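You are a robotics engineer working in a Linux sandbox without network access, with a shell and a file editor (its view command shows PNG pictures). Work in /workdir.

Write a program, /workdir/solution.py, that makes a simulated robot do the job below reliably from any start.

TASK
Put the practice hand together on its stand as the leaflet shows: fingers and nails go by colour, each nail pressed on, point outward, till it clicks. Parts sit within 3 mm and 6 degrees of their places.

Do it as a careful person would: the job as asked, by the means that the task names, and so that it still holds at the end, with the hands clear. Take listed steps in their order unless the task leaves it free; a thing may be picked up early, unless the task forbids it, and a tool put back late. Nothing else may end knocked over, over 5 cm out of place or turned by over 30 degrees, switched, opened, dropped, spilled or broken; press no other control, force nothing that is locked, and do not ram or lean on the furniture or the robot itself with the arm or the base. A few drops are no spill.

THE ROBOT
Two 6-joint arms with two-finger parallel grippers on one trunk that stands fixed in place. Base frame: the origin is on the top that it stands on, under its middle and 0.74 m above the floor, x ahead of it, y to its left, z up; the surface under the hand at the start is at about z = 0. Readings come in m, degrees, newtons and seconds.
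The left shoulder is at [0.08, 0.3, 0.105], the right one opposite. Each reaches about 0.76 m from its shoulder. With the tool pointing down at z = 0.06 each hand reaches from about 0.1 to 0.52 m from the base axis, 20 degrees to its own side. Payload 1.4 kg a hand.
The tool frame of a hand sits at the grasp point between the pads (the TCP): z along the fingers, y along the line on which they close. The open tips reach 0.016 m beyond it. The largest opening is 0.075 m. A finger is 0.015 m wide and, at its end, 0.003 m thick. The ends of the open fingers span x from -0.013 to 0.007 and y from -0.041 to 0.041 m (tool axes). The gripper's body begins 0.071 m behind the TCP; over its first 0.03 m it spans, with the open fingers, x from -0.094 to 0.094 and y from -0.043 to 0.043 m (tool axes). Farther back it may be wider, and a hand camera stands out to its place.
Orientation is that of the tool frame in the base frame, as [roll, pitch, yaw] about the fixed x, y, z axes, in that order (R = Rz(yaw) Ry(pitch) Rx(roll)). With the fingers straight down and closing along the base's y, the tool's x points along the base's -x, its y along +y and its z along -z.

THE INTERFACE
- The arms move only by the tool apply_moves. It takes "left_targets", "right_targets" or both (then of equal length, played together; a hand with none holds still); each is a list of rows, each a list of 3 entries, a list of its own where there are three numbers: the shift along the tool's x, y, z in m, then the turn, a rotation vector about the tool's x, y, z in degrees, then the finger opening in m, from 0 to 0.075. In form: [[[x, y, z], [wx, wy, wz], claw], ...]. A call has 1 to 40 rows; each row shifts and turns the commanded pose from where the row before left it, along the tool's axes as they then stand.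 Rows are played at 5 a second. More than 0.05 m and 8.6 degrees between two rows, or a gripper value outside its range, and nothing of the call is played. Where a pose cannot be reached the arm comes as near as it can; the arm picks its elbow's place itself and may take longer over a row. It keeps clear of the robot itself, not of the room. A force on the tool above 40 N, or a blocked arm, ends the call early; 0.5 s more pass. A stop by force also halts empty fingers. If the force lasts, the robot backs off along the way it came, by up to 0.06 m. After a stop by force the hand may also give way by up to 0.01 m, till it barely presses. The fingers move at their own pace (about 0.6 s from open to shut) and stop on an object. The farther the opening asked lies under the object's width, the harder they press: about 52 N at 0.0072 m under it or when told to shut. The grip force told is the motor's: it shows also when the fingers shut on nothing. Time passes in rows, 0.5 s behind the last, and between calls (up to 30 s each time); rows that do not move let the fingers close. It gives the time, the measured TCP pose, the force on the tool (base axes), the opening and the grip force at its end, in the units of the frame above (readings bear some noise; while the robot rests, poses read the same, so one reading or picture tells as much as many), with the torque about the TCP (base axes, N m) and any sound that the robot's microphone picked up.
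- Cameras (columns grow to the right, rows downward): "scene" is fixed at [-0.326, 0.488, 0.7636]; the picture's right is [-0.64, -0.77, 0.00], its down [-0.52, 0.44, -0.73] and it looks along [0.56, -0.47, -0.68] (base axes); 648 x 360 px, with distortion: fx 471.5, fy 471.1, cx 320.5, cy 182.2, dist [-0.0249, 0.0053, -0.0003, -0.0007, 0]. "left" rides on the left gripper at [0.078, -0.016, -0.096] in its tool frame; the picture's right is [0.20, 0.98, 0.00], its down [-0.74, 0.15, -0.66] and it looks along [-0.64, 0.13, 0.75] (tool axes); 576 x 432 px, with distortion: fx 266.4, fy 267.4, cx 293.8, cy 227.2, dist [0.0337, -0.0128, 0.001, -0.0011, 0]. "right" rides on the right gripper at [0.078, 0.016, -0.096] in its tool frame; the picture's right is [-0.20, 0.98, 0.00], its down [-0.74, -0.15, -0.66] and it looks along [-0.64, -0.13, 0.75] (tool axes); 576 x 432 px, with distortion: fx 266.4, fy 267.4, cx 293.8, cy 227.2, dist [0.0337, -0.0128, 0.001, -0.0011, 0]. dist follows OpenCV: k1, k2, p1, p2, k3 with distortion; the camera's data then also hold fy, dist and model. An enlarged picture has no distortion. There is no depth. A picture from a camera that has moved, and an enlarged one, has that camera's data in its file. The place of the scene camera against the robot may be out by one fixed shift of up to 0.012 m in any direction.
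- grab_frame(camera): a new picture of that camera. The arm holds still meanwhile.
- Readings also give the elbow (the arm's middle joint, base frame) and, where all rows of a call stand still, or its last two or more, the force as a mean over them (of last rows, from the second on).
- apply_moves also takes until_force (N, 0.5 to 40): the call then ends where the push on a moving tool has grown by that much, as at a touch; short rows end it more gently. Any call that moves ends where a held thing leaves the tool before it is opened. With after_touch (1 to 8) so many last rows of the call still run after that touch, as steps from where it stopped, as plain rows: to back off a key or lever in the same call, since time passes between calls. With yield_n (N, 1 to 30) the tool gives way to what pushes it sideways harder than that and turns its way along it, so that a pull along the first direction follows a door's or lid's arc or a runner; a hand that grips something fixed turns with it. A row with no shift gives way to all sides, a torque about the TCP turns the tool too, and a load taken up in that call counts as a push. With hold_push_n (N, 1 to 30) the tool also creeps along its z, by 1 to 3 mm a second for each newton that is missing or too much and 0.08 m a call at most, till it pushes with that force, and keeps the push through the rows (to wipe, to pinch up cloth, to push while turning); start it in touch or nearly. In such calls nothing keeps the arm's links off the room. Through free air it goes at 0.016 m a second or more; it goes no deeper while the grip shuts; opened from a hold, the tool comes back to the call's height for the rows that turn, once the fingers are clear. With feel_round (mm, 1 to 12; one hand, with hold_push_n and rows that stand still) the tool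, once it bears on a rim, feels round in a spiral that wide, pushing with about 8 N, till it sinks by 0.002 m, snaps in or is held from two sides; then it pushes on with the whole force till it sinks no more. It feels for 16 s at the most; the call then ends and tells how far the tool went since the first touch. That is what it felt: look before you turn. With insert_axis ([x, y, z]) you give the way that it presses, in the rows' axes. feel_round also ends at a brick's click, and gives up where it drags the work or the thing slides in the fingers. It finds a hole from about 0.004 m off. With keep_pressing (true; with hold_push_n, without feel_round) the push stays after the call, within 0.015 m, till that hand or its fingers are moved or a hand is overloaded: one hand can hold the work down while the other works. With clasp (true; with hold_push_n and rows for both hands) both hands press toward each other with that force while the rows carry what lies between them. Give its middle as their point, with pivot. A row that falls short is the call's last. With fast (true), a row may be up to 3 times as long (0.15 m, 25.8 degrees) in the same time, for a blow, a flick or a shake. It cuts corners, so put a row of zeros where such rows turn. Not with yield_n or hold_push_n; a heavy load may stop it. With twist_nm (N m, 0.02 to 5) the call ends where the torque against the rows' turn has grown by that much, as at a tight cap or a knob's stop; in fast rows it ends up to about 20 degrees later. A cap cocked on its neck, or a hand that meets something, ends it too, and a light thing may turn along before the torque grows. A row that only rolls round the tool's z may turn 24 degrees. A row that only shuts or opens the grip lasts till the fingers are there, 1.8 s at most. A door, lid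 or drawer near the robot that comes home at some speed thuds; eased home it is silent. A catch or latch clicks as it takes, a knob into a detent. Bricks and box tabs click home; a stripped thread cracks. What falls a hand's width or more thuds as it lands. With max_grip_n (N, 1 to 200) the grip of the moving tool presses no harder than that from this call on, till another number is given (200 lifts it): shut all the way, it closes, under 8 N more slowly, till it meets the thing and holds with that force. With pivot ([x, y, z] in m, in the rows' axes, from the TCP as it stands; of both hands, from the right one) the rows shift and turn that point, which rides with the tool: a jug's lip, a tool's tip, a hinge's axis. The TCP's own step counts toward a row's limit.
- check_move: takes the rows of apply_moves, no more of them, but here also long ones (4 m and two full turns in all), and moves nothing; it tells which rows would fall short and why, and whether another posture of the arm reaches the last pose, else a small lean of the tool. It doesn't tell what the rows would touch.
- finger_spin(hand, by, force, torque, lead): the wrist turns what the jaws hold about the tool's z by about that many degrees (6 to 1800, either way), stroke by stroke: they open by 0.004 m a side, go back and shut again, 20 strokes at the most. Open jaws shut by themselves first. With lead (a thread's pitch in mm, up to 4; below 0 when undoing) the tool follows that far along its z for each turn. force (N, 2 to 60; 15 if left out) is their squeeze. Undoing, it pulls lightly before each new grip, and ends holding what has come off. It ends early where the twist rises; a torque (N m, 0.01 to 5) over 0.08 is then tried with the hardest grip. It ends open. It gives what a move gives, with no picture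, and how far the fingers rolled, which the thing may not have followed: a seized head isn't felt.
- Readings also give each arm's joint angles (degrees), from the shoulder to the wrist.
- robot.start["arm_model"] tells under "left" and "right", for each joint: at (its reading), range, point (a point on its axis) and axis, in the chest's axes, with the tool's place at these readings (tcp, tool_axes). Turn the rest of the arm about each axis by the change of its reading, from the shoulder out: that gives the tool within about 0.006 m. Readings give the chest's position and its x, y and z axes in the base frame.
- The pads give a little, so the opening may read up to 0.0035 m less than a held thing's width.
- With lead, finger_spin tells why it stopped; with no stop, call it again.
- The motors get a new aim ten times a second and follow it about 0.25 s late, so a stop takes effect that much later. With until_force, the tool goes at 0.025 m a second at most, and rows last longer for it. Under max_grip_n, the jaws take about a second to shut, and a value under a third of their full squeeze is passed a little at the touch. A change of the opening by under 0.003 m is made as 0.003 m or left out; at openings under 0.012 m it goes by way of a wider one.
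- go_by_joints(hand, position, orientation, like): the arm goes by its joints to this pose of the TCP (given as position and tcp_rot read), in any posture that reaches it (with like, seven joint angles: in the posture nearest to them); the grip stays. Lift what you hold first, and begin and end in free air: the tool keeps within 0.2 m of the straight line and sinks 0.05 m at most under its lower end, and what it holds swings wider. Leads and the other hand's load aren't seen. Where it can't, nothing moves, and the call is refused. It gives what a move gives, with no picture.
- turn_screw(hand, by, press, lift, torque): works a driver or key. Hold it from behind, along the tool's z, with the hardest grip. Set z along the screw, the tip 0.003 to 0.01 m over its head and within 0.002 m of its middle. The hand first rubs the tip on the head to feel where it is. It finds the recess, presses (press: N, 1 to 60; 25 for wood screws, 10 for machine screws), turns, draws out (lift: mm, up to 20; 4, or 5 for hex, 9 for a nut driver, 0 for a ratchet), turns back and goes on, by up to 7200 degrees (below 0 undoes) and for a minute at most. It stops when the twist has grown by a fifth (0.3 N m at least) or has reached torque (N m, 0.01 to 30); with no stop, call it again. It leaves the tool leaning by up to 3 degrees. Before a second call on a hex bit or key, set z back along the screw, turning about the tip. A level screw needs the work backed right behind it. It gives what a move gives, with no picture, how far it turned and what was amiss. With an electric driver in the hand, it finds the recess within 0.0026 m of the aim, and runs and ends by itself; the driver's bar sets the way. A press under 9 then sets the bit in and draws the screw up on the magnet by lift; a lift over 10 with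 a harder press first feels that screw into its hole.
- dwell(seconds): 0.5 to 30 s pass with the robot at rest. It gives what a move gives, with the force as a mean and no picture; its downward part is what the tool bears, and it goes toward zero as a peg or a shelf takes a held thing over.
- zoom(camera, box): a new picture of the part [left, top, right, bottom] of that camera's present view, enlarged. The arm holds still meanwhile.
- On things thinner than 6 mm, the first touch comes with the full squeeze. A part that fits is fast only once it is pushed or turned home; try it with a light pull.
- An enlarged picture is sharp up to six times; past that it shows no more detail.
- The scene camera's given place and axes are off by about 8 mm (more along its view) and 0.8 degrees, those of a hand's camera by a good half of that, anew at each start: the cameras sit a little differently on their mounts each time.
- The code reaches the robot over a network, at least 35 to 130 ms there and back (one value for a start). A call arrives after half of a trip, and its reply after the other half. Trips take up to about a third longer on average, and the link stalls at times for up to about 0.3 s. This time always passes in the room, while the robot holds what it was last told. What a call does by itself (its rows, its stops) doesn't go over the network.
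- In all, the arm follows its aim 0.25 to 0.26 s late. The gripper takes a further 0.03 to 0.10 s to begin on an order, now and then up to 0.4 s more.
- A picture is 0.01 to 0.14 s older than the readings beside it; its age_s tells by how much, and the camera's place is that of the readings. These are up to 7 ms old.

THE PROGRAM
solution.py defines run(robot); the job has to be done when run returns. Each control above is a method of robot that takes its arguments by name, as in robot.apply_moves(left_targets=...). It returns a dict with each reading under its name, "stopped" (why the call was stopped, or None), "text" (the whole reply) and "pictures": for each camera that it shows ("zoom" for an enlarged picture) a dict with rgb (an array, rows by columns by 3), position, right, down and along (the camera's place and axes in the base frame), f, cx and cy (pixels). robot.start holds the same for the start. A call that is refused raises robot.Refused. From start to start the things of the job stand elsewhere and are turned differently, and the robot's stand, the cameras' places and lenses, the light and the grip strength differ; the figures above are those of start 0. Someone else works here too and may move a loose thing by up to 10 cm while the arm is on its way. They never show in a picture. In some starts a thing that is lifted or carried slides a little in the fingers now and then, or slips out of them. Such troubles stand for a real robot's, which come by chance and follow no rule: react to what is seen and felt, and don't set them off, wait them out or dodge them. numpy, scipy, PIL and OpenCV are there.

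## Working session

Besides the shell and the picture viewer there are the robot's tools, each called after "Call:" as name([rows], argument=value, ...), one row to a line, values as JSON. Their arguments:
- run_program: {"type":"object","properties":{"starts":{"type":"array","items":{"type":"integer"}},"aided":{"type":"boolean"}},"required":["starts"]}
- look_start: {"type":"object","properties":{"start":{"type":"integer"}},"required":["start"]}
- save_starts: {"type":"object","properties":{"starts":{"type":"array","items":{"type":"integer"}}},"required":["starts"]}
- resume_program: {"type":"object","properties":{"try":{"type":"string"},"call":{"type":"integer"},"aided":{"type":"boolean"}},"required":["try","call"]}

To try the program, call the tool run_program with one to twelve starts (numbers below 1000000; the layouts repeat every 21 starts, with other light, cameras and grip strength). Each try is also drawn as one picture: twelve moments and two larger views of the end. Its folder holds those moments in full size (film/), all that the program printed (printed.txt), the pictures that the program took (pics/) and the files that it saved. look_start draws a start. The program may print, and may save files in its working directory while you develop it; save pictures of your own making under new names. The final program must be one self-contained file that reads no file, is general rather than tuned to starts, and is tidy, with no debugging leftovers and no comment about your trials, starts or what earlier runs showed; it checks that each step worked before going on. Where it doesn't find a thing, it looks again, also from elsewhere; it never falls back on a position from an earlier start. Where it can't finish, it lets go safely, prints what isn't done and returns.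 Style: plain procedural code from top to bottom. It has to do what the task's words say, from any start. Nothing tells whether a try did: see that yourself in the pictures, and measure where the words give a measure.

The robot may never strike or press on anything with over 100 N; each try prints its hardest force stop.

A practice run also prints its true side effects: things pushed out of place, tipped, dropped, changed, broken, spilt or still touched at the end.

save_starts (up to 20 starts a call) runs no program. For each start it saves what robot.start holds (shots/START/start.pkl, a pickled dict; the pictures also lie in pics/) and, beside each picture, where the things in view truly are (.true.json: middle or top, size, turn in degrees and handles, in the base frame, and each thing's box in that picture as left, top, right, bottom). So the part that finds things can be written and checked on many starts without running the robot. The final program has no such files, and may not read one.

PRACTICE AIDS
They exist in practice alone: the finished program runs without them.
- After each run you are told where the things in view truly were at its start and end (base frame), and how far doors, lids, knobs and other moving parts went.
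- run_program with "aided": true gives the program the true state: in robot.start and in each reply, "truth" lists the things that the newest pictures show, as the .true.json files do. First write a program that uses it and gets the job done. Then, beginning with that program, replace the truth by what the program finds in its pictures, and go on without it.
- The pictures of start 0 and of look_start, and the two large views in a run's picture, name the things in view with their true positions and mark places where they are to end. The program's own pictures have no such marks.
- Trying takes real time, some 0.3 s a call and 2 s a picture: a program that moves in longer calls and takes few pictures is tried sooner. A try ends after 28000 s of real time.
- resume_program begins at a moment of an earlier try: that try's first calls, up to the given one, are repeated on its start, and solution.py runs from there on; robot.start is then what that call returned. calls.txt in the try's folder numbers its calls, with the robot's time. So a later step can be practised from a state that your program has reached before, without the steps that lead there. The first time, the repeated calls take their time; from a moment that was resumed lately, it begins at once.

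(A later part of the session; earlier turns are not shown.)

```bash
cd /workdir && wc -l src/*.py && cat src/85_handling.py
```

```text
   137 src/10_geometry.py
   222 src/20_shapes.py
   100 src/30_arm.py
   125 src/40_filter.py
   278 src/50_seeing.py
   219 src/60_moving.py
   187 src/70_room.py
   125 src/74_spotting.py
   309 src/75_finding.py
   146 src/80_planning.py
   301 src/85_handling.py
   175 src/86_helping.py
    55 src/90_job.py
   184 src/95_run.py
  2563 total


# ---------------------------------------------------------------- handling

def reaches(arm, tool):
    return joint_room(readings_for(arm, tool)) > -JOINT_RESERVE / 2


def above(arm, tool, height):
    """A pose straight above a tool pose, or one drawn back from there where the arm cannot reach that."""
    ways = [raised(tool @ shift(z=-share * height), (1 - 0.7 * share) * height) for share in (0, 0.35, 0.7, 1)]
    return next((way for way in ways if reaches(arm, way)), tool)


def come_over(job, arm, body, tool):
    """Travel to above a tool pose for a part."""
    park(job, other_arm(job, arm))
    arm.tried = tool
    low = above(arm, tool, HANDLING[body.kind].rise)
    travel(job, arm, path_through(arm, [above(arm, low, 0.025)])[0])


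def rise(job, arm, height):
    """Lift the tool straight, or by shoulder and elbow where a joint's limit forbids that."""
    tools = line_between(tool_pose(arm), above(arm, tool_pose(arm), height), 0.008)
    path = readings_for(arm, tools)
    if len(path) < 2 or joint_room(path).min() < -JOINT_RESERVE:
        slopes = point_slopes(arm, TIP)[Z] * (0, 1, 1, 0, 0, 0)
        path = np.linspace(arm.q, np.clip(arm.q + height * slopes / (slopes @ slopes), JOINT_LOW, JOINT_HIGH), 6)[1:]
    follow(job, arm, path)


def expect(job, arm, body):
    """Look at a thing that the next move depends on, if it should show."""
    if len(marks_in_view(job, arm.camera, body).points) < 12 or look_at(job, arm.camera, body):
        return
    loosen(job, body, spread(4, 4, 1, 1, 1, 2))
    if not look_at(job, arm.camera, body, least_match=0.7):
        body.seen = False
        raise Setback(f"the {body.name} is not where it was")


def check_load(job, arm):
    """Measure how a part lies in the jaws, where it may have slid or swung. If that fails, it is to be put down."""
    body = arm.load
    for slide in (1, 4):
        loosen(job, body, slide * spread(0.8, 0.05, 0.8, 0.6, 3, 0.3), PAD)
        if look_at(job, arm.camera, body, least_match=0.45 + 0.06 * slide):
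            return True
    arm.misses += 50
    return False


def shut_on(job, arm, body, least, most, squeeze):
    """Shut the jaws on a part, and see that they stop within a range of openings."""
    arm.gape = arm.grip
    set_opening(job, arm, 0.0, squeeze)
    say('shut', arm.opening * 1000, tr(body))
    if not least < arm.opening < most:
        body.seen = False
        raise Setback(f"the jaws missed the {body.name}")
    arm.width, arm.misses, body.seated, body.clicked = arm.opening, 0, False, False
    attach(job, body, arm, spread(0.8, 0.5, 0.8, 6, 3, 3))


def square_up(body, site):
    """Take in that the pads have turned and shifted a part until a site of it lies evenly between them."""
    across = (body.pose @ site)[:3, Y]
    turn = np.cross(across, (0, np.sign(across[Y]), 0))
    body.pose = nudged(shift(*PAD), np.r_[0, 0, 0, turn]) @ shift(*-PAD) @ body.pose
    body.pose = shift(y=-(body.pose @ site)[Y, 3]) @ body.pose


def take_hold(job, arm, body, width):
    """Take a part across its middle, where it is about so wide."""
    shut_on(job, arm, body, 0.7 * width - 2 * MM, width + 4 * MM, HANDLING[body.kind].squeeze)
    middle = carry(inverse(body.pose), [PAD])[0] * (0, 1, 0) + middle_of(body) * (0, 0, 1)
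    body.pose = shift(y=-carry(body.pose, [middle])[0, Y]) @ body.pose
    if body.kind == "palm":
        square_up(body, shift(*middle) @ spin(Z, np.pi / 2))
        body.shape = palm_shape(arm.opening / MM)


def reach_down(job, arm, body, grasp, opening, short):
    """Bring the jaws by eye to a pose in a part's frame. Over a short last stretch they may touch it."""
    arm.grip, job.handled = opening, job.handled + 1
    come_over(job, arm, body, body.pose @ grasp)
    expect(job, arm, body)
    glide(job, arm, above(arm, body.pose @ grasp, HANDLING[body.kind].rise))
    look_at(job, arm.camera, body)
    glide(job, arm, raised(body.pose @ grasp, short + MM), 0.006)
    home_in(job, arm, PAD, carry(body.pose @ grasp, [PAD])[0], 0.5 * MM if short or body.kind == "nail" else MM, short)
    if short:
        sink(job, arm, short)


def pick(job, arm, body, grasp, width):
    reach_down(job, arm, body, grasp, opening_for(width), 0)
    take_hold(job, arm, body, width)
    rise(job, arm, HANDLING[body.kind].rise)
    check_load(job, arm)


def let_go(job, arm):
    """Open the jaws, rise clear of the part and see how it lies."""
    body = arm.load
    set_opening(job, arm, min(arm.width + (0.02 if body.kind == "palm" else 0.009), arm.gape))
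    detach(job, arm, np.zeros(6))
    loosen(job, body, spread(1, 1, 2, 4, 4, 3), spot_at(arm, PAD))
    review(job, arm, body)


def review(job, arm, body):
    """Rise clear of a part that was worked on, and look at it."""
    rise(job, arm, HANDLING[body.kind].rise)
    set_opening(job, arm, max(arm.grip, 0.05))
    body.seen = look_at(job, arm.camera, body, least_match=0.75 if body.kind == "nail" else 0.55)
    if body.seen:
        body.seated = in_seat(body)
        say('review', body.name, mmdeg(offset_of(body)), toff(body))
        settle(job, body)


def put_down(job, arm, spot):
    """Put the load down at a pose, unless it swings so far on the way that another has to be chosen."""
    body, held = arm.load, arm.load.pose
    come_over(job, arm, body, spot @ inverse(held))
    check_load(job, arm)
    if length(step_between(held, body.pose)[3:]) < 10 * DEG:
        glide(job, arm, raised(spot @ inverse(body.pose), 0.015))
        lower_load(job, arm)


def lower_load(job, arm):
    """Set the load down on whatever lies straight below it."""
    def room_below():
        points = np.vstack([corners_of(arm.load), carry(tool_pose(arm), jaw_points(arm.opening))])
        return (points[:, Z] - heights[cells_of(points, FINE)]).min()

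    heights = survey_room(job).heights
    glide(job, arm, raised(tool_pose(arm), 4 * MM - room_below()), 0.006)
    sink(job, arm, room_below() + MM)
    let_go(job, arm)


def share_in_view(job, arm, q, body):
    """What share of a body's marks, the sharp ones counting most, an arm's camera would see at joint angles."""
    present, arm.q = arm.q, q
    line = marks_in_view(job, arm.camera, body)
    arm.q = present
    return np.sum(line.noise ** -2.0) / sum(part.count * part.noise ** -2 for part in body.shape.marks)


def approach_seat(job, arm, seat):
    """Come over a seat, on the way looking at its parent from a place where the load does not hide it."""
    body = arm.load
    park(job, other_arm(job, arm))
    loosen(job, body.parent, spread(0.7, 0.7, 0, 0, 0, 0.4))
    steps = job.random.uniform(-1, 1, (400, 6)) * spread(110, 110, 20, 15, 15, 20) * np.linspace(0, 1, 400)[:, None] ** 0.6
    q = readings_for(arm, raised(nudged(place_of(body.parent) @ seat @ inverse(body.pose), steps), 0.05))
    usable = joint_room(q) > 0
    usable[usable] = travel_gaps(job, survey_room(job), arm, q[usable])[0] > 0.012
    tried = np.flatnonzero(usable)[::usable.sum() // 50 + 1]
    if len(tried):
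        shares = np.array([share_in_view(job, arm, q[k], body.parent) for k in tried])
        best = tried[np.argmax(np.sqrt(np.minimum(shares, 0.5)) - 2 * length(steps[tried, :3]) - 0.2 * length(steps[tried, 3:]))]
        say('peek', body.name, '%.2f' % shares[0], 'best %.0f' % (1000 * length(steps[best, :3])), '%.2f' % shares[tried == best][0])
        travel(job, arm, q[best])
        expect(job, arm, body.parent)
    come_over(job, arm, body, place_of(body.parent) @ seat @ inverse(body.pose))


def aim_at_seat(job, arm, seat):
    """Bring the held part from above its parent to just over a seat on it, by eye."""
    body = arm.load
    handling = HANDLING[body.kind]

    def goal():
        return place_of(body.parent) @ seat

    glide(job, arm, raised(goal() @ inverse(body.pose), handling.rise))
    if not check_load(job, arm):
        raise Setback(f"the {body.name} has shifted in the jaws")
    look_at(job, arm.camera, body.parent)
    glide(job, arm, raised(goal() @ inverse(body.pose), handling.hover + MM), 0.006)
    for again in (True, False):
        key, drop = carry(body.pose, [handling.key])[0], 3.5 * MM
        home_in(job, arm, key, carry(raised(goal(), handling.hover - drop), [handling.key])[0], 0.25 * MM, drop)
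        if again:
            look_at(job, arm.camera, body.parent)
    return key


def offset_of(body):
    """How far a part is shifted and turned from its seat, in the seat's axes."""
    key = shift(*HANDLING[body.kind].key)
    return step_between(key, inverse(seat_of(body)) @ place_of(body) @ key)


def in_seat(body):
    if body.parent is None or body.parent.pose is None:
        return False
    offset = offset_of(body)
    highest = 5 * MM if body.kind == "nail" and not body.clicked else 6.5 * MM
    return length(offset[:2]) < 4 * MM and offset[Z] < highest and length(offset[3:5]) < 14 * DEG


def set_in(job, arm, seat):
    """Lower the held palm onto its pins, or the held finger into its socket; where it sticks, try a little aside."""
    body = arm.load
    inward = 0.7 * (body.kind == "finger")
    for across, along in ((0, 0), (0, -1.8), (0, 1.8), (1.8, 0), (-1.8, 0), (0, -3.6)):
        key = aim_at_seat(job, arm, seat @ shift(across * MM, (along - inward) * MM))
        sink(job, arm, 8 * MM)
        glide(job, arm, raised(place_of(body.parent) @ seat @ inverse(body.pose), -MM), 0.003, free=False)
        press(job, arm, key, (3, 6))
        if body.kind == "finger":
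            loosen(job, body, spread(1, 0.1, 1, 1, 5, 1), PAD)
            look_at(job, arm.camera, body)
        say('set in', across, along, mmdeg(offset_of(body)), toff(body))
        if offset_of(body)[Z] < 8 * MM:
            let_go(job, arm)
            return
        loosen(job, body.parent, spread(1, 1, 0, 0, 0, 0.5))
        glide(job, arm, raised(place_of(body.parent) @ seat @ inverse(body.pose), HANDLING[body.kind].rise), 0.006, free=False)
    raise Setback(f"the {body.name} did not go in")


def press_on(job, arm, seat):
    """Press the held nail's tab into its finger's slot, trying a little to each side if it stands on the rim."""
    body = arm.load
    for across, along in ((0, 0), (0, 0), (0.7, 0), (-0.7, 0), (0, 0.8), (0, -0.8)):
        key = aim_at_seat(job, arm, shift(across * MM, along * MM) @ seat)
        sink(job, arm, offset_of(body)[Z] - TAB_DEPTH * MM + MM)
        say('before', mmdeg(offset_of(body)), toff(body))
        if length(offset_of(body)[:2]) > 1.3 * MM + np.hypot(across, along) * MM and not body.clicked:
            continue
        press(job, arm, key, (3, 6, 10, 14, 18, 22))
        say('pressed', across, along, body.clicked, mmdeg(offset_of(body)), toff(body))
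        if not body.clicked and in_seat(body) and offset_of(body)[Z] < 4.3 * MM:
            press(job, arm, key, (10, 20, 26, 30, 34))
            say('harder', body.clicked, mmdeg(offset_of(body)), toff(body))
        if body.clicked or in_seat(body) and offset_of(body)[Z] < 4.3 * MM:
            let_go(job, arm)
            return
        loosen(job, body.parent, spread(0.2, 0.2, 0.1, 0.3, 0.3, 0.5))
    raise Setback(f"the {body.name} did not go in")


def press_home(job, body):
    """Push a nail that stands in its slot down until it clicks, with the shut jaws right over its tab.

    Their end keeps the nail level where it lies flat along the nail's back; else a corner has to do.
    """
    turns, tilts, leans = combinations((-90, 90), np.arange(-45, 46, 9), np.arange(-32, 33, 4))
    tools = spin(Z, turns * DEG) @ spin(X, leans * DEG) @ DOWN @ spin(Y, tilts * DEG)
    ends = carry(tools, TIP + np.c_[1.1 + 5.5 * np.sign(-tilts), 1.5 * np.sign(-leans), 0 * tilts][:, None] * MM)[:, 0]
    tools = shift(0, TAB_MIDDLE * MM, NAIL_TOP * MM) @ spin(X, -1.5 * DEG) @ shift(*-ends.T) @ tools
    room, costs = survey_room(job, [body]), 3 * (tilts != 0) + (tilts / 30) ** 2 + (leans / 20) ** 2
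    costs = [costs + strain(room, arm, body, seat_of(body) @ tools, JOINT_RESERVE / 2, shut=True) for arm in job.arms]
    arm, tool = cheapest(job, np.array(costs), tools)
    say('press_home', arm.side, euler(tool))
    body.pose = nudged(body.pose, step_between(body.pose, seat_of(body)) * (0, 0, 0, 1, 1, 1))
    reach_down(job, arm, body, raised(tool, -MM), 0.0, 4 * MM)
    press(job, arm, TIP, (2, 5, 10, 15, 20, 24, 28, 32, 35))
    loosen(job, body, spread(0.5, 0.5, 3, 3, 3, 1))
    loosen(job, body.parent, spread(0.2, 0.2, 0.1, 0.3, 0.3, 1))
    review(job, arm, body)


def straighten(job, body):
    """Swivel a finger in its socket until it points the way it should."""
    grasps, room = grasps_of(body), survey_room(job, family_of(job, body))
    costs = [seat_costs(room, arm, body, grasps.tools, JOINT_RESERVE / 2)[2] + grasps.costs for arm in job.arms]
    arm, grasp = cheapest(job, np.array(costs), grasps.tools)
    reach_down(job, arm, body, grasp, opening_for(HANDLING["finger"].width), 0)
    look_at(job, arm.camera, body.parent)
    take_hold(job, arm, body, HANDLING["finger"].width)
    check_load(job, arm)
    glide(job, arm, seat_of(body) @ inverse(body.pose), 0.003, free=False)
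    home_in(job, arm, PAD, carry(seat_of(body) @ inverse(body.pose), [PAD])[0], 0.5 * MM)
    let_go(job, arm)


def deliver(job, plan, arm):
    """Seat the held part, or else put it down where a better grasp can take it."""
    body = arm.load
    grasp = inverse(body.pose)
    seating = seat_costs(plan.seat_room, arm, body, grasp[None], JOINT_RESERVE / 2)[:, 0]
    spots, resting = ways_down(plan, body)
    resting += strain(plan.room, arm, body, spots @ grasp, JOINT_RESERVE / 2) + 2 * length(spots[:, :3, 3] - place_of(body)[:3, 3])
    say('deliver', euler(grasp), 'seat', seating.min().round(1), 'rest', resting.min().round(1), euler(spots[resting.argmin()])[[0, 1, 4, 5]])
    if not np.isfinite(min(seating.min() + arm.misses, resting.min())):
        lower_load(job, arm)
    elif resting.min() < seating.min() + 2 * arm.misses:
        put_down(job, arm, spots[resting.argmin()])
    else:
        seat = seats_for(body)[0][seating.argmin()]
        arm.misses += 1
        approach_seat(job, arm, seat)
        (press_on if body.kind == "nail" else set_in)(job, arm, seat)
```

```bash
cd /workdir && cat src/86_helping.py src/90_job.py src/95_run.py
```

```text
# ---------------------------------------------------------------- parts that lie badly

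def tab_grasps():
    """Tool poses that take a nail that lies on its back by its tab, and what each costs."""
    turns, tilts, leans = combinations((-90, 90), np.arange(-27, 28, 9), (-8, 0, 8))
    tools = shift(0, TAB_MIDDLE * MM, -MM) @ spin(Y, np.pi) @ jaw_poses(turns * DEG, tilts * DEG, leans * DEG, 0.01)
    return tools, (tilts / 20) ** 2 + (leans / 16) ** 2


def meeting(job, plan, giver, taker):
    """Where a held nail can change hands, low over the table, and the grasp by which it is then taken."""
    body, count = giver.load, 30000
    places = job.random.uniform((0.2, -0.12, 0.04), (0.5, 0.12, 0.12), (count, 3))
    poses = nudged(shift(*places.T), np.c_[0 * places, Rotation.random(count, random_state=job.random).as_rotvec()])
    q = readings_for(giver, poses @ np.array([inverse(body.pose), inverse(body.pose) @ shift(z=-STANDOFF)])[:, None])
    usable = joint_room(q).min(0) > 6 * DEG
    usable[usable] = clearance(plan.room, giver, q[0, usable], 0.01, wide=True)[1] > 0.025
    poses = poses[usable]
    facing = (body.pose @ plan.grasps)[:, Z, Z]
    suits = (facing < np.cos(125 * DEG)) & (np.abs(plan.grasps[:, Z, Y]) < 0.01)
    grasps, costs = plan.grasps[suits], plan.held[job.arms.index(taker)][suits] + 2 * facing[suits]
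    q = readings_for(taker, poses[:, None] @ np.array([grasps, grasps @ shift(z=-STANDOFF)])[:, None])
    usable = joint_room(q).min(0) > 6 * DEG
    usable[usable] = clearance(plan.room, taker, q[0, usable], 0.025, wide=True)[1] > 0.025
    costs = np.where(usable, costs + 25 * poses[:, None, Z, 3], np.inf)
    if not np.isfinite(costs).any():
        raise Setback("the hands cannot meet")
    pose, grasp = np.unravel_index(costs.argmin(), costs.shape)
    return poses[pose], grasps[grasp]


def hand_over(job, plan, giver):
    """Hand a nail that is held by its tab to the other arm, which takes it as usual."""
    body, taker = giver.load, other_arm(job, giver)
    pose, grasp = meeting(job, plan, giver, taker)
    travel(job, giver, readings_for(giver, pose @ inverse(body.pose)))
    check_load(job, giver)
    taker.grip = opening_for(HANDLING["nail"].width)
    travel(job, taker, readings_for(taker, place_of(body) @ grasp @ shift(z=-STANDOFF)))
    for back in (0.025, 0.001):
        expect(job, taker, body)
        glide(job, taker, place_of(body) @ grasp @ shift(z=-back), 0.006)
    look_at(job, taker.camera, body)
    home_in(job, taker, PAD, carry(place_of(body) @ grasp, [PAD])[0], 0.5 * MM)
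    take_hold(job, taker, body, HANDLING["nail"].width)
    giver.load = None
    set_opening(job, giver, (TAB_WIDTH + 2.5) * MM)
    glide(job, giver, tool_pose(giver) @ shift(z=-STANDOFF), 0.006)
    check_load(job, taker)


PINCH_DROP = 0.013
DRAG_FORCE = 12


def pinch_sites(body):
    """Frames in a part, with y across two sides that face away from each other; its width, and the most slant, at each."""
    across, upright = spin(Z, np.pi / 2), spin(X, np.pi / 2)
    if body.kind == "palm":
        sites = [((x, y, 12), spin(Z, (angle + 90) * DEG), width, 55 if width < 10 else 35) for x, y, angle, width in PALM_PINCHES]
    elif body.kind == "finger":
        sites = [((0, share * SLOT_PLACES[body.colour], 7.7), turn, width, 35)
                 for share in (0.5, 0.7) for turn, width in ((across, 17), (upright, 15.4))]
    else:
        sites = [((0, 0, 1.5), np.eye(4), 27.7, 35), ((0, -2.5, 1), across, 15.3, 15),
                 ((0, TAB_MIDDLE, -3), across, TAB_WIDTH, 20), ((0, TAB_MIDDLE, 0.3), upright, 12.2, 15)]
    frames = [shift(*np.array(place) * MM) @ turn @ spin(Z, half) for place, turn, _, _ in sites for half in (0, np.pi)]
    widths, limits = np.repeat([site[2:] for site in sites], 2, 0).T
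    return np.array(frames), widths * MM, limits * DEG


def gap_to_part(body, points):
    """How far points lie outside a part, where the palm's sockets and their slots count as outside."""
    gaps = gap_to_solids(body.shape.solids, points)
    for colour in COLOURS if body.kind == "palm" else ():
        x, y, _ = np.moveaxis(carry(inverse(seat_on_palm(colour)), points), -1, 0)
        gaps = np.max([gaps, SOCKET_RADIUS * MM - np.hypot(x, y), np.minimum(SOCKET_MOUTH * MM / 2 - np.abs(x), y)], 0)
    return gaps


def pinch_merits(room, arm, body, tools, widths, openings, slants, limits):
    """The least of the margins by which pinches can be made, in mm or degrees; tools are in the part's frame."""
    q = readings_for(arm, np.array([body.pose, raised(body.pose, PINCH_DROP)])[:, None, None] @ tools)
    merits = joint_room(q).min(0) / DEG - 100
    usable = merits > -100
    tools, openings = tools[usable], openings[usable]
    widths, slants, limits = (each[usable] for each in np.broadcast_arrays(widths, slants, limits))
    bites = carry(tools, PAD + np.multiply.outer(widths / 2 - 2.5 * MM, [(0, -1, 0), (0, 1, 0)]))
    openings = np.array([openings, widths / np.cos(slants) + 7 * MM])
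    jaws = carry(tools, jaw_points(openings))
    higher_tip = np.max([carry(body.pose, jaw)[..., Z].min(-1) for jaw in np.split(jaws[0], 2, 1)], 0)
    margins = np.array([merits[usable] + 100, clearance(room, arm, q[0, usable], openings[0])[0] / MM + 1,
                        gap_to_part(body, jaws).min((0, 2)) / MM, 0.5 - gap_to_part(body, bites).max(-1) / MM,
                        (0.8 * corners_of(body)[:, Z].max() - higher_tip) / MM, (limits - slants) / (10 * DEG)])
    merits[usable] = -np.log(np.exp(-np.maximum(margins, -80)).sum(0))
    return merits


def best_pinch(job, room, arm, body):
    """Search every site for its best pinch, by keeping the better ones of many and varying them."""
    sites, widths, limits = (each[:, None] for each in pinch_sites(body))
    low, high = np.array([(-10 * MM, -6 * MM, -0.8, -0.8, -np.pi, 7 * MM), (10 * MM, 6 * MM, 0.8, 0.8, np.pi, 16 * MM)])
    trials = job.random.uniform(low, high, (len(sites), 1500, 6))
    for share in np.geomspace(0.15, 0.01, 12):
        along, up, turns, leans, tilts, spare = np.moveaxis(trials, -1, 0)
        slants = np.hypot(turns, leans)
        openings = np.minimum(widths / np.cos(slants) + spare, WIDE_OPEN)
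        tools = sites @ shift(along, 0, up) @ spin(Z, turns) @ spin(X, leans) @ spin(Y, tilts + np.pi) @ shift(*-PAD)
        merits = pinch_merits(room, arm, body, tools, widths, openings, slants, limits)
        kept = np.take_along_axis(trials, np.argsort(-merits)[:, :12, None], 1)
        steps = job.random.normal(0, share, (len(sites), 240, 6)) * np.minimum(high - low, 1.2)
        trials = np.hstack([kept, np.clip(np.repeat(kept, 20, 1) + steps, low, high)])
    best = np.unravel_index(merits.argmax(), merits.shape)
    return Record(arm=arm, merit=merits[best], site=sites[best[0], 0], grasp=tools[best], opening=openings[best])


def slide_for(job, room, body):
    """The shift along a clear stretch of table that brings a part nearest to an arm; None if there is little to gain."""
    angles, spans = combinations(np.arange(0, 360, 5) * DEG, np.linspace(0, 0.16, 9))
    slides = spans[:, None] * np.c_[np.cos(angles), np.sin(angles), 0 * spans]
    swept = carry(body.pose, body.shape.points) + np.multiply.outer(np.linspace(0.15, 1.1, 12), slides)[:, :, None]
    crowded = cv2.dilate(((room.heights > 0) | ~job.table).astype(np.uint8), disc(12 * MM / FINE)[1])
    distances = np.min([length(body.pose[:3, 3] + slides - arm.foot) for arm in job.arms], 0)
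    costs = distances + 10 * crowded[cells_of(swept, FINE)].mean((0, 2))
    return slides[costs.argmin()] if costs.min() < distances[0] - 0.02 else None


def drag(job, plan, palm, slide):
    """Slide the palm to a better place, with a corner of the shut jaws pressed into one of its holes."""
    count, room = 20000, survey_room(job)
    turns, leans, rolls = job.random.uniform((-np.pi, 0, -np.pi), (np.pi, 62 * DEG, np.pi), (count, 3)).T
    tools = spin(Z, turns) @ spin(X, leans) @ spin(Z, rolls) @ DOWN
    ends = carry(tools, jaw_points(0.0))
    ends = ends[np.arange(count), ends[..., Z].argmin(1)]
    tools = shift(0, job.random.choice(HOLES, count) * MM, (PALM_TOP - 2) * MM) @ shift(*-ends.T) @ tools
    along = shift(*np.outer(slide, (0, 0.5, 1)))[:, None] @ palm.pose @ tools
    costs = [strain(room, arm, palm, raised(along[0], 3 * MM), JOINT_RESERVE / 2, shut=True)
             + strain(plan.room, arm, palm, along[1:], JOINT_RESERVE / 2, shut=True).sum(0) for arm in job.arms]
    arm, tool = cheapest(job, costs + 4 * np.maximum(tools[:, Z, X], -0.5), tools)
    say('drag', arm.side, slide * 1000, euler(tool), tr(palm))
    reach_down(job, arm, palm, tool, 0.0, 6 * MM)
    start, palm.seen, job.stand.seen = tool_pose(arm), False, False
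    push(job, arm, [start] * 2, TIP, -DRAG_FORCE * UP)
    say('pressed', tr(palm), spot_at(arm, TIP) * 1000)
    push(job, arm, line_between(start, shift(*slide) @ start, 0.005), TIP, -DRAG_FORCE * UP)
    say('dragged', tr(palm), spot_at(arm, TIP) * 1000)
    push(job, arm, [tool_pose(arm)] * 2, TIP, 0 * UP)
    assume(job, palm, shift(*(tool_pose(arm) - start)[:2, 3]) @ palm.pose, spread(25, 25, 1, 1, 1, 15))
    rise(job, arm, 0.04)


def pinch(job, plan, body):
    """Pick up a part that no usual grasp reaches by any piece of it, just to put it down elsewhere."""
    best = max((best_pinch(job, plan.room, arm, body) for arm in job.arms), key=lambda each: each.merit)
    say('pinch', best.arm.side, 'merit %.1f opening %.0f' % (best.merit, best.opening * 1000), euler(best.grasp), carry(best.grasp, [PAD]) * 1000)
    doubtful = best.merit < 1.2 + len(best.arm.failures) / 2
    slide = slide_for(job, plan.room, body) if body is job.palm and doubtful else None
    if slide is not None:
        drag(job, plan, body, slide)
        return
    if best.merit < -1:
        raise Setback(f"the {body.name} is out of reach")
    arm = best.arm
    reach_down(job, arm, body, best.grasp, best.opening, PINCH_DROP if body.kind == "palm" else 0)
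    say('down', mmdeg(step_between(body.pose @ best.grasp, tool_pose(arm))), tr(body))
    if spot_at(arm, PAD)[Z] - carry(body.pose @ best.grasp, [PAD])[0, Z] > 4 * MM:
        raise Setback(f"the jaws stand on the {body.name}")
    shut_on(job, arm, body, 2 * MM, best.opening, 50 if body.kind == "palm" else 25)
    square_up(body, best.site)
    arm.misses = 50
    rise(job, arm, HANDLING[body.kind].rise)
    check_load(job, arm)
    say('lifted', tr(body), best.arm.opening * 1000)

# ---------------------------------------------------------------- the job

def new_camera(job, name):
    picture = job.robot.start["pictures"][name]
    camera = new_body(job, name, "camera")
    camera.focal, camera.centre = picture["f"], np.array([picture["cx"], picture["cy"]])
    camera.size = np.array(picture["rgb"].shape[1::-1], float)
    camera.nominal, camera.gains, camera.brightness = picture_pose(picture), np.ones(3, np.float32), 0.55
    return camera


def add_arm(job, side, foot):
    start = job.robot.start
    read, base = read_pose(start, side), shift(*foot, SHOULDER_HEIGHT)
    opening = float(np.clip(start[side + "_opening"], 0, WIDE_OPEN))
    q = joints_for(base, read)
    arm = Record(side=side, foot=np.r_[foot, 0], base=base, q=q, aim=q, lead=USUAL_LEAD, band=FRICTION_BAND, adrift=True,
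                 play=np.zeros(6), errors=np.r_[np.zeros(12), USUAL_FOOTING], opening=opening, grip=opening,
                 slots=claim_slots(job, np.r_[BIAS_SPREAD, SLACK_SPREAD, FOOTING_SPREAD]), load=None, width=0.0, gape=opening, misses=0, tried=None, failures=[],
                 angles=start[side + "_joint angles"])
    job.arms.append(arm)
    arm.jaws = new_body(job, side + " jaws", "jaws")
    assume(job, arm.jaws, np.eye(4), np.zeros(6), arm)
    learn(job, job.trunk, arm.jaws, read, certainty(2.5, 2.5, 2.5, np.inf, np.inf, np.inf))
    arm.camera = new_camera(job, side)
    arm.camera.nominal = inverse(read) @ arm.camera.nominal
    assume(job, arm.camera, arm.camera.nominal, spread(5, 5, 5, 0.4, 0.4, 0.4), arm)


def new_job(robot):
    job = Record(robot=robot, covariance=np.zeros((0, 0)), bodies=[], arms=[], time=0.0, handled=0, ground=[],
                 random=np.random.default_rng(0))
    job.trunk = new_body(job, "trunk", "trunk", trunk_shape())
    job.trunk.pose = np.eye(4)
    add_arm(job, "left", (0.06, 0.3))
    add_arm(job, "right", (0.06, -0.3))
    job.scene = new_camera(job, "scene")
    assume(job, job.scene, job.scene.nominal, spread(10, 10, 10, 0.7, 0.7, 0.7))
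    job.leaflet = new_body(job, "leaflet", "leaflet", leaflet_shape())
    job.stand = new_body(job, "stand", "stand", stand_shape())
    job.holder = new_body(job, "tip holder", "holder", holder_shape())
    job.palm = new_body(job, "palm", "palm", palm_shape())
    job.fingers = [new_body(job, colour + " finger", "finger", finger_shape(colour), colour) for colour in COLOURS]
    job.nails = [new_body(job, colour + " nail", "nail", nail_shape(colour), colour) for colour in COLOURS]
    job.palm.parent, job.palm.seat = job.stand, seat_on_stand()
    for finger, nail in zip(job.fingers, job.nails):
        finger.parent, finger.seat = job.palm, seat_on_palm(finger.colour)
        nail.parent, nail.seat = finger, seat_on_finger(nail.colour)
    job.part, job.parts = job.palm, [job.palm] + job.fingers + job.nails
    job.things = [job.leaflet, job.stand, job.holder] + job.parts
    job.table = hull_map(np.array([arm.foot for arm in job.arms]), 0.03)
    map_free_space(job)
    return job


# ---------------------------------------------------------------- the steps

STEP_TIME = 600
JOB_TIME = 2400


def advance(job, body):
    """Take the next step with a part. True once it is seen in its place."""
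    if not any(body is each for each in job.things):
        return True
    job.part = body
    for each in (body.parent, body):
        if not each.seen and not each.hand:
            find(job, each)
    offset = offset_of(body)
    body.seated = in_seat(body) and not body.hand
    say('advance', body.name, mmdeg(offset), 'seated', body.seated, 'clicked', body.clicked, tr(body))
    if not body.seated:
        move(job, body)
    elif body.kind == "nail":
        (merge_nail if body.clicked else press_home)(job, body)
    elif offset[Z] > 3 * MM:
        move(job, body)
    elif body.kind == "finger" and abs(offset[5]) > 2 * DEG:
        straighten(job, body)
    else:
        return True
    return False


def merge_nail(job, nail):
    """From its click on, a nail is seen and handled as a part of its finger."""
    nail.parent.shape = finger_shape(nail.colour, inverse(nail.parent.pose) @ nail.pose)
    nail.pose, job.things = None, [body for body in job.things if body is not nail]


def take_up(job, plan, body):
    """Pick up a part in the way that suits how it lies."""
    grasps, costs, width = plan.grasps, plan.held, HANDLING[body.kind].width
    if body.kind == "nail" and body.pose[Z, Z] < -0.5:
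        (grasps, costs), width = tab_grasps(), TAB_WIDTH * MM
    costs = costs + np.array([strain(plan.room, arm, body, body.pose @ grasps) for arm in job.arms])
    if body.kind == "nail" and abs(body.pose[Z, X]) > 0.45 or not np.isfinite(costs).any():
        pinch(job, plan, body)
    else:
        arm, grasp = cheapest(job, costs, grasps)
        say('pick', arm.side, euler(grasp), 'cost %.1f' % costs.min())
        pick(job, arm, body, grasp, width)


def move(job, body):
    plan = plan_for(job, body)
    if not body.hand:
        take_up(job, plan, body)
    if not body.hand:
        return
    if body.kind == "nail" and body.pose[Z, Z] > 0.5 and body.hand.width < 2 * TAB_WIDTH * MM and body.hand.misses < 3:
        body.hand.misses += 1
        hand_over(job, plan, body.hand)
    deliver(job, plan, body.hand)


def recover(job):
    """Free the hands from whatever they touch."""
    for arm in job.arms:
        if arm.load is not None and (arm.load.clicked or in_seat(arm.load)):
            let_go(job, arm)
        elif tool_pose(arm)[Z, 3] < 0.08:
            if arm.load is None and arm.grip == 0:
                set_opening(job, arm, arm.opening + 8 * MM)
            rise(job, arm, 0.03)


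def persist(job, step, subject, tries):
    """Repeat a step until it reports that it is done, freeing the hands after each setback."""
    troubled, end = False, job.time + STEP_TIME
    for arm in job.arms:
        arm.failures = []
    for _ in range(tries):
        for arm in job.arms:
            arm.tried = None
        if job.time > end:
            break
        try:
            if troubled:
                troubled = False
                recover(job)
            if step(job, subject):
                return True
        except (Setback, job.robot.Refused) as setback:
            print(f"Setback: {setback}.")
            say('SETBACK', setback)
            troubled = True
            for arm in job.arms:
                arm.failures += [] if arm.tried is None else [arm.tried]
    return False


def wake(job, arm):
    """Draw an arm in without swinging it, find where its camera sits, and lift it above all that may stand about."""
    renew_aim(job, arm)
    pass_through(job, arm, [np.r_[arm.q[0], LOOKOUT[1:]]])
    calibrate_camera(job, arm)
    pass_through(job, arm, [np.r_[arm.q[0], PERCH[1:]], parking(arm)])
    return True


def take_stock(job, things):
    """Look about until all things have been glimpsed. The leaflet is the one that the arms must know of."""
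    return any(all(body.pose is not None for body in things) for _ in search(job, None)) or job.leaflet.pose is not None


def learn_arm(job, arm):
    """Learn an arm's errors by looking at the same things in several postures, first from afar."""
    landmarks = [body for body in [job.stand, job.palm] + job.fingers if body.pose is not None]
    nearest = sorted(landmarks, key=lambda body: abs(length(body.pose[:3, 3] - arm.foot) - 0.33))[:3]
    used = []
    park(job, other_arm(job, arm))
    for body, distance in zip(nearest + nearest, (0.33, 0.26, 0.22, 0.22, 0.22)):
        direction = take_vantage(job, arm, corners_of(body), distance, used)
        if direction is not None:
            used.append(direction)
            survey(job, wide_view(job, arm.camera, 1))
            look_at(job, arm.camera, body)
    return True


def check_hand(job, parts):
    """Look over the parts on the stand from two sides. What does not show in its place counts as unseen."""
    used, unseen = [], list(parts)
    for body in parts:
        loosen(job, body, spread(0.5, 0.5, 0.5, 0.5, 0.5, 1.5))
    for _ in range(2):
        camera = go_to_look(job, np.vstack([corners_of(body) for body in parts]), 0.22, used, 55 * DEG)
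        for body in parts:
            if look_at(job, camera, body):
                unseen = [each for each in unseen if each is not body]
    for body in unseen:
        body.seen = False
    return True


def clear_away(job, arm):
    if arm.load is not None:
        plan = plan_for(job, arm.load)
        arm.misses = np.inf
        deliver(job, plan, arm)
    park(job, arm)
    return True


def assemble(job):
    """Put each part in its place in the leaflet's order. Returns those that are."""
    done = []
    for body in job.parts:
        if body is job.palm or any(body.parent is each for each in done):
            if persist(job, advance, body, 24 if job.time < JOB_TIME else 1):
                done.append(body)
                say('DONE', body.name, toff(body))
            else:
                say('FAILED', body.name, toff(body))
                for arm in job.arms:
                    persist(job, clear_away, arm, 3)
            checkpoint(job)
    return done


def run(robot):
    job, done = new_job(robot), []
    if all(persist(job, wake, arm, 3) for arm in job.arms) and persist(job, take_stock, job.things, 2):
        for arm in job.arms:
            persist(job, learn_arm, arm, 2)
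        checkpoint(job)
        for _ in range(4):
            handled = job.handled
            done = assemble(job)
            if not done or job.handled == handled or job.time > JOB_TIME:
                break
            persist(job, check_hand, [body for body in done if body.pose is not None], 2)
    for arm in job.arms:
        persist(job, clear_away, arm, 3)
    missing = [body.name for body in job.parts if not any(body is each for each in done)]
    print("Not in place: " + ", ".join(missing) + "." if missing else "The hand is together.")
```

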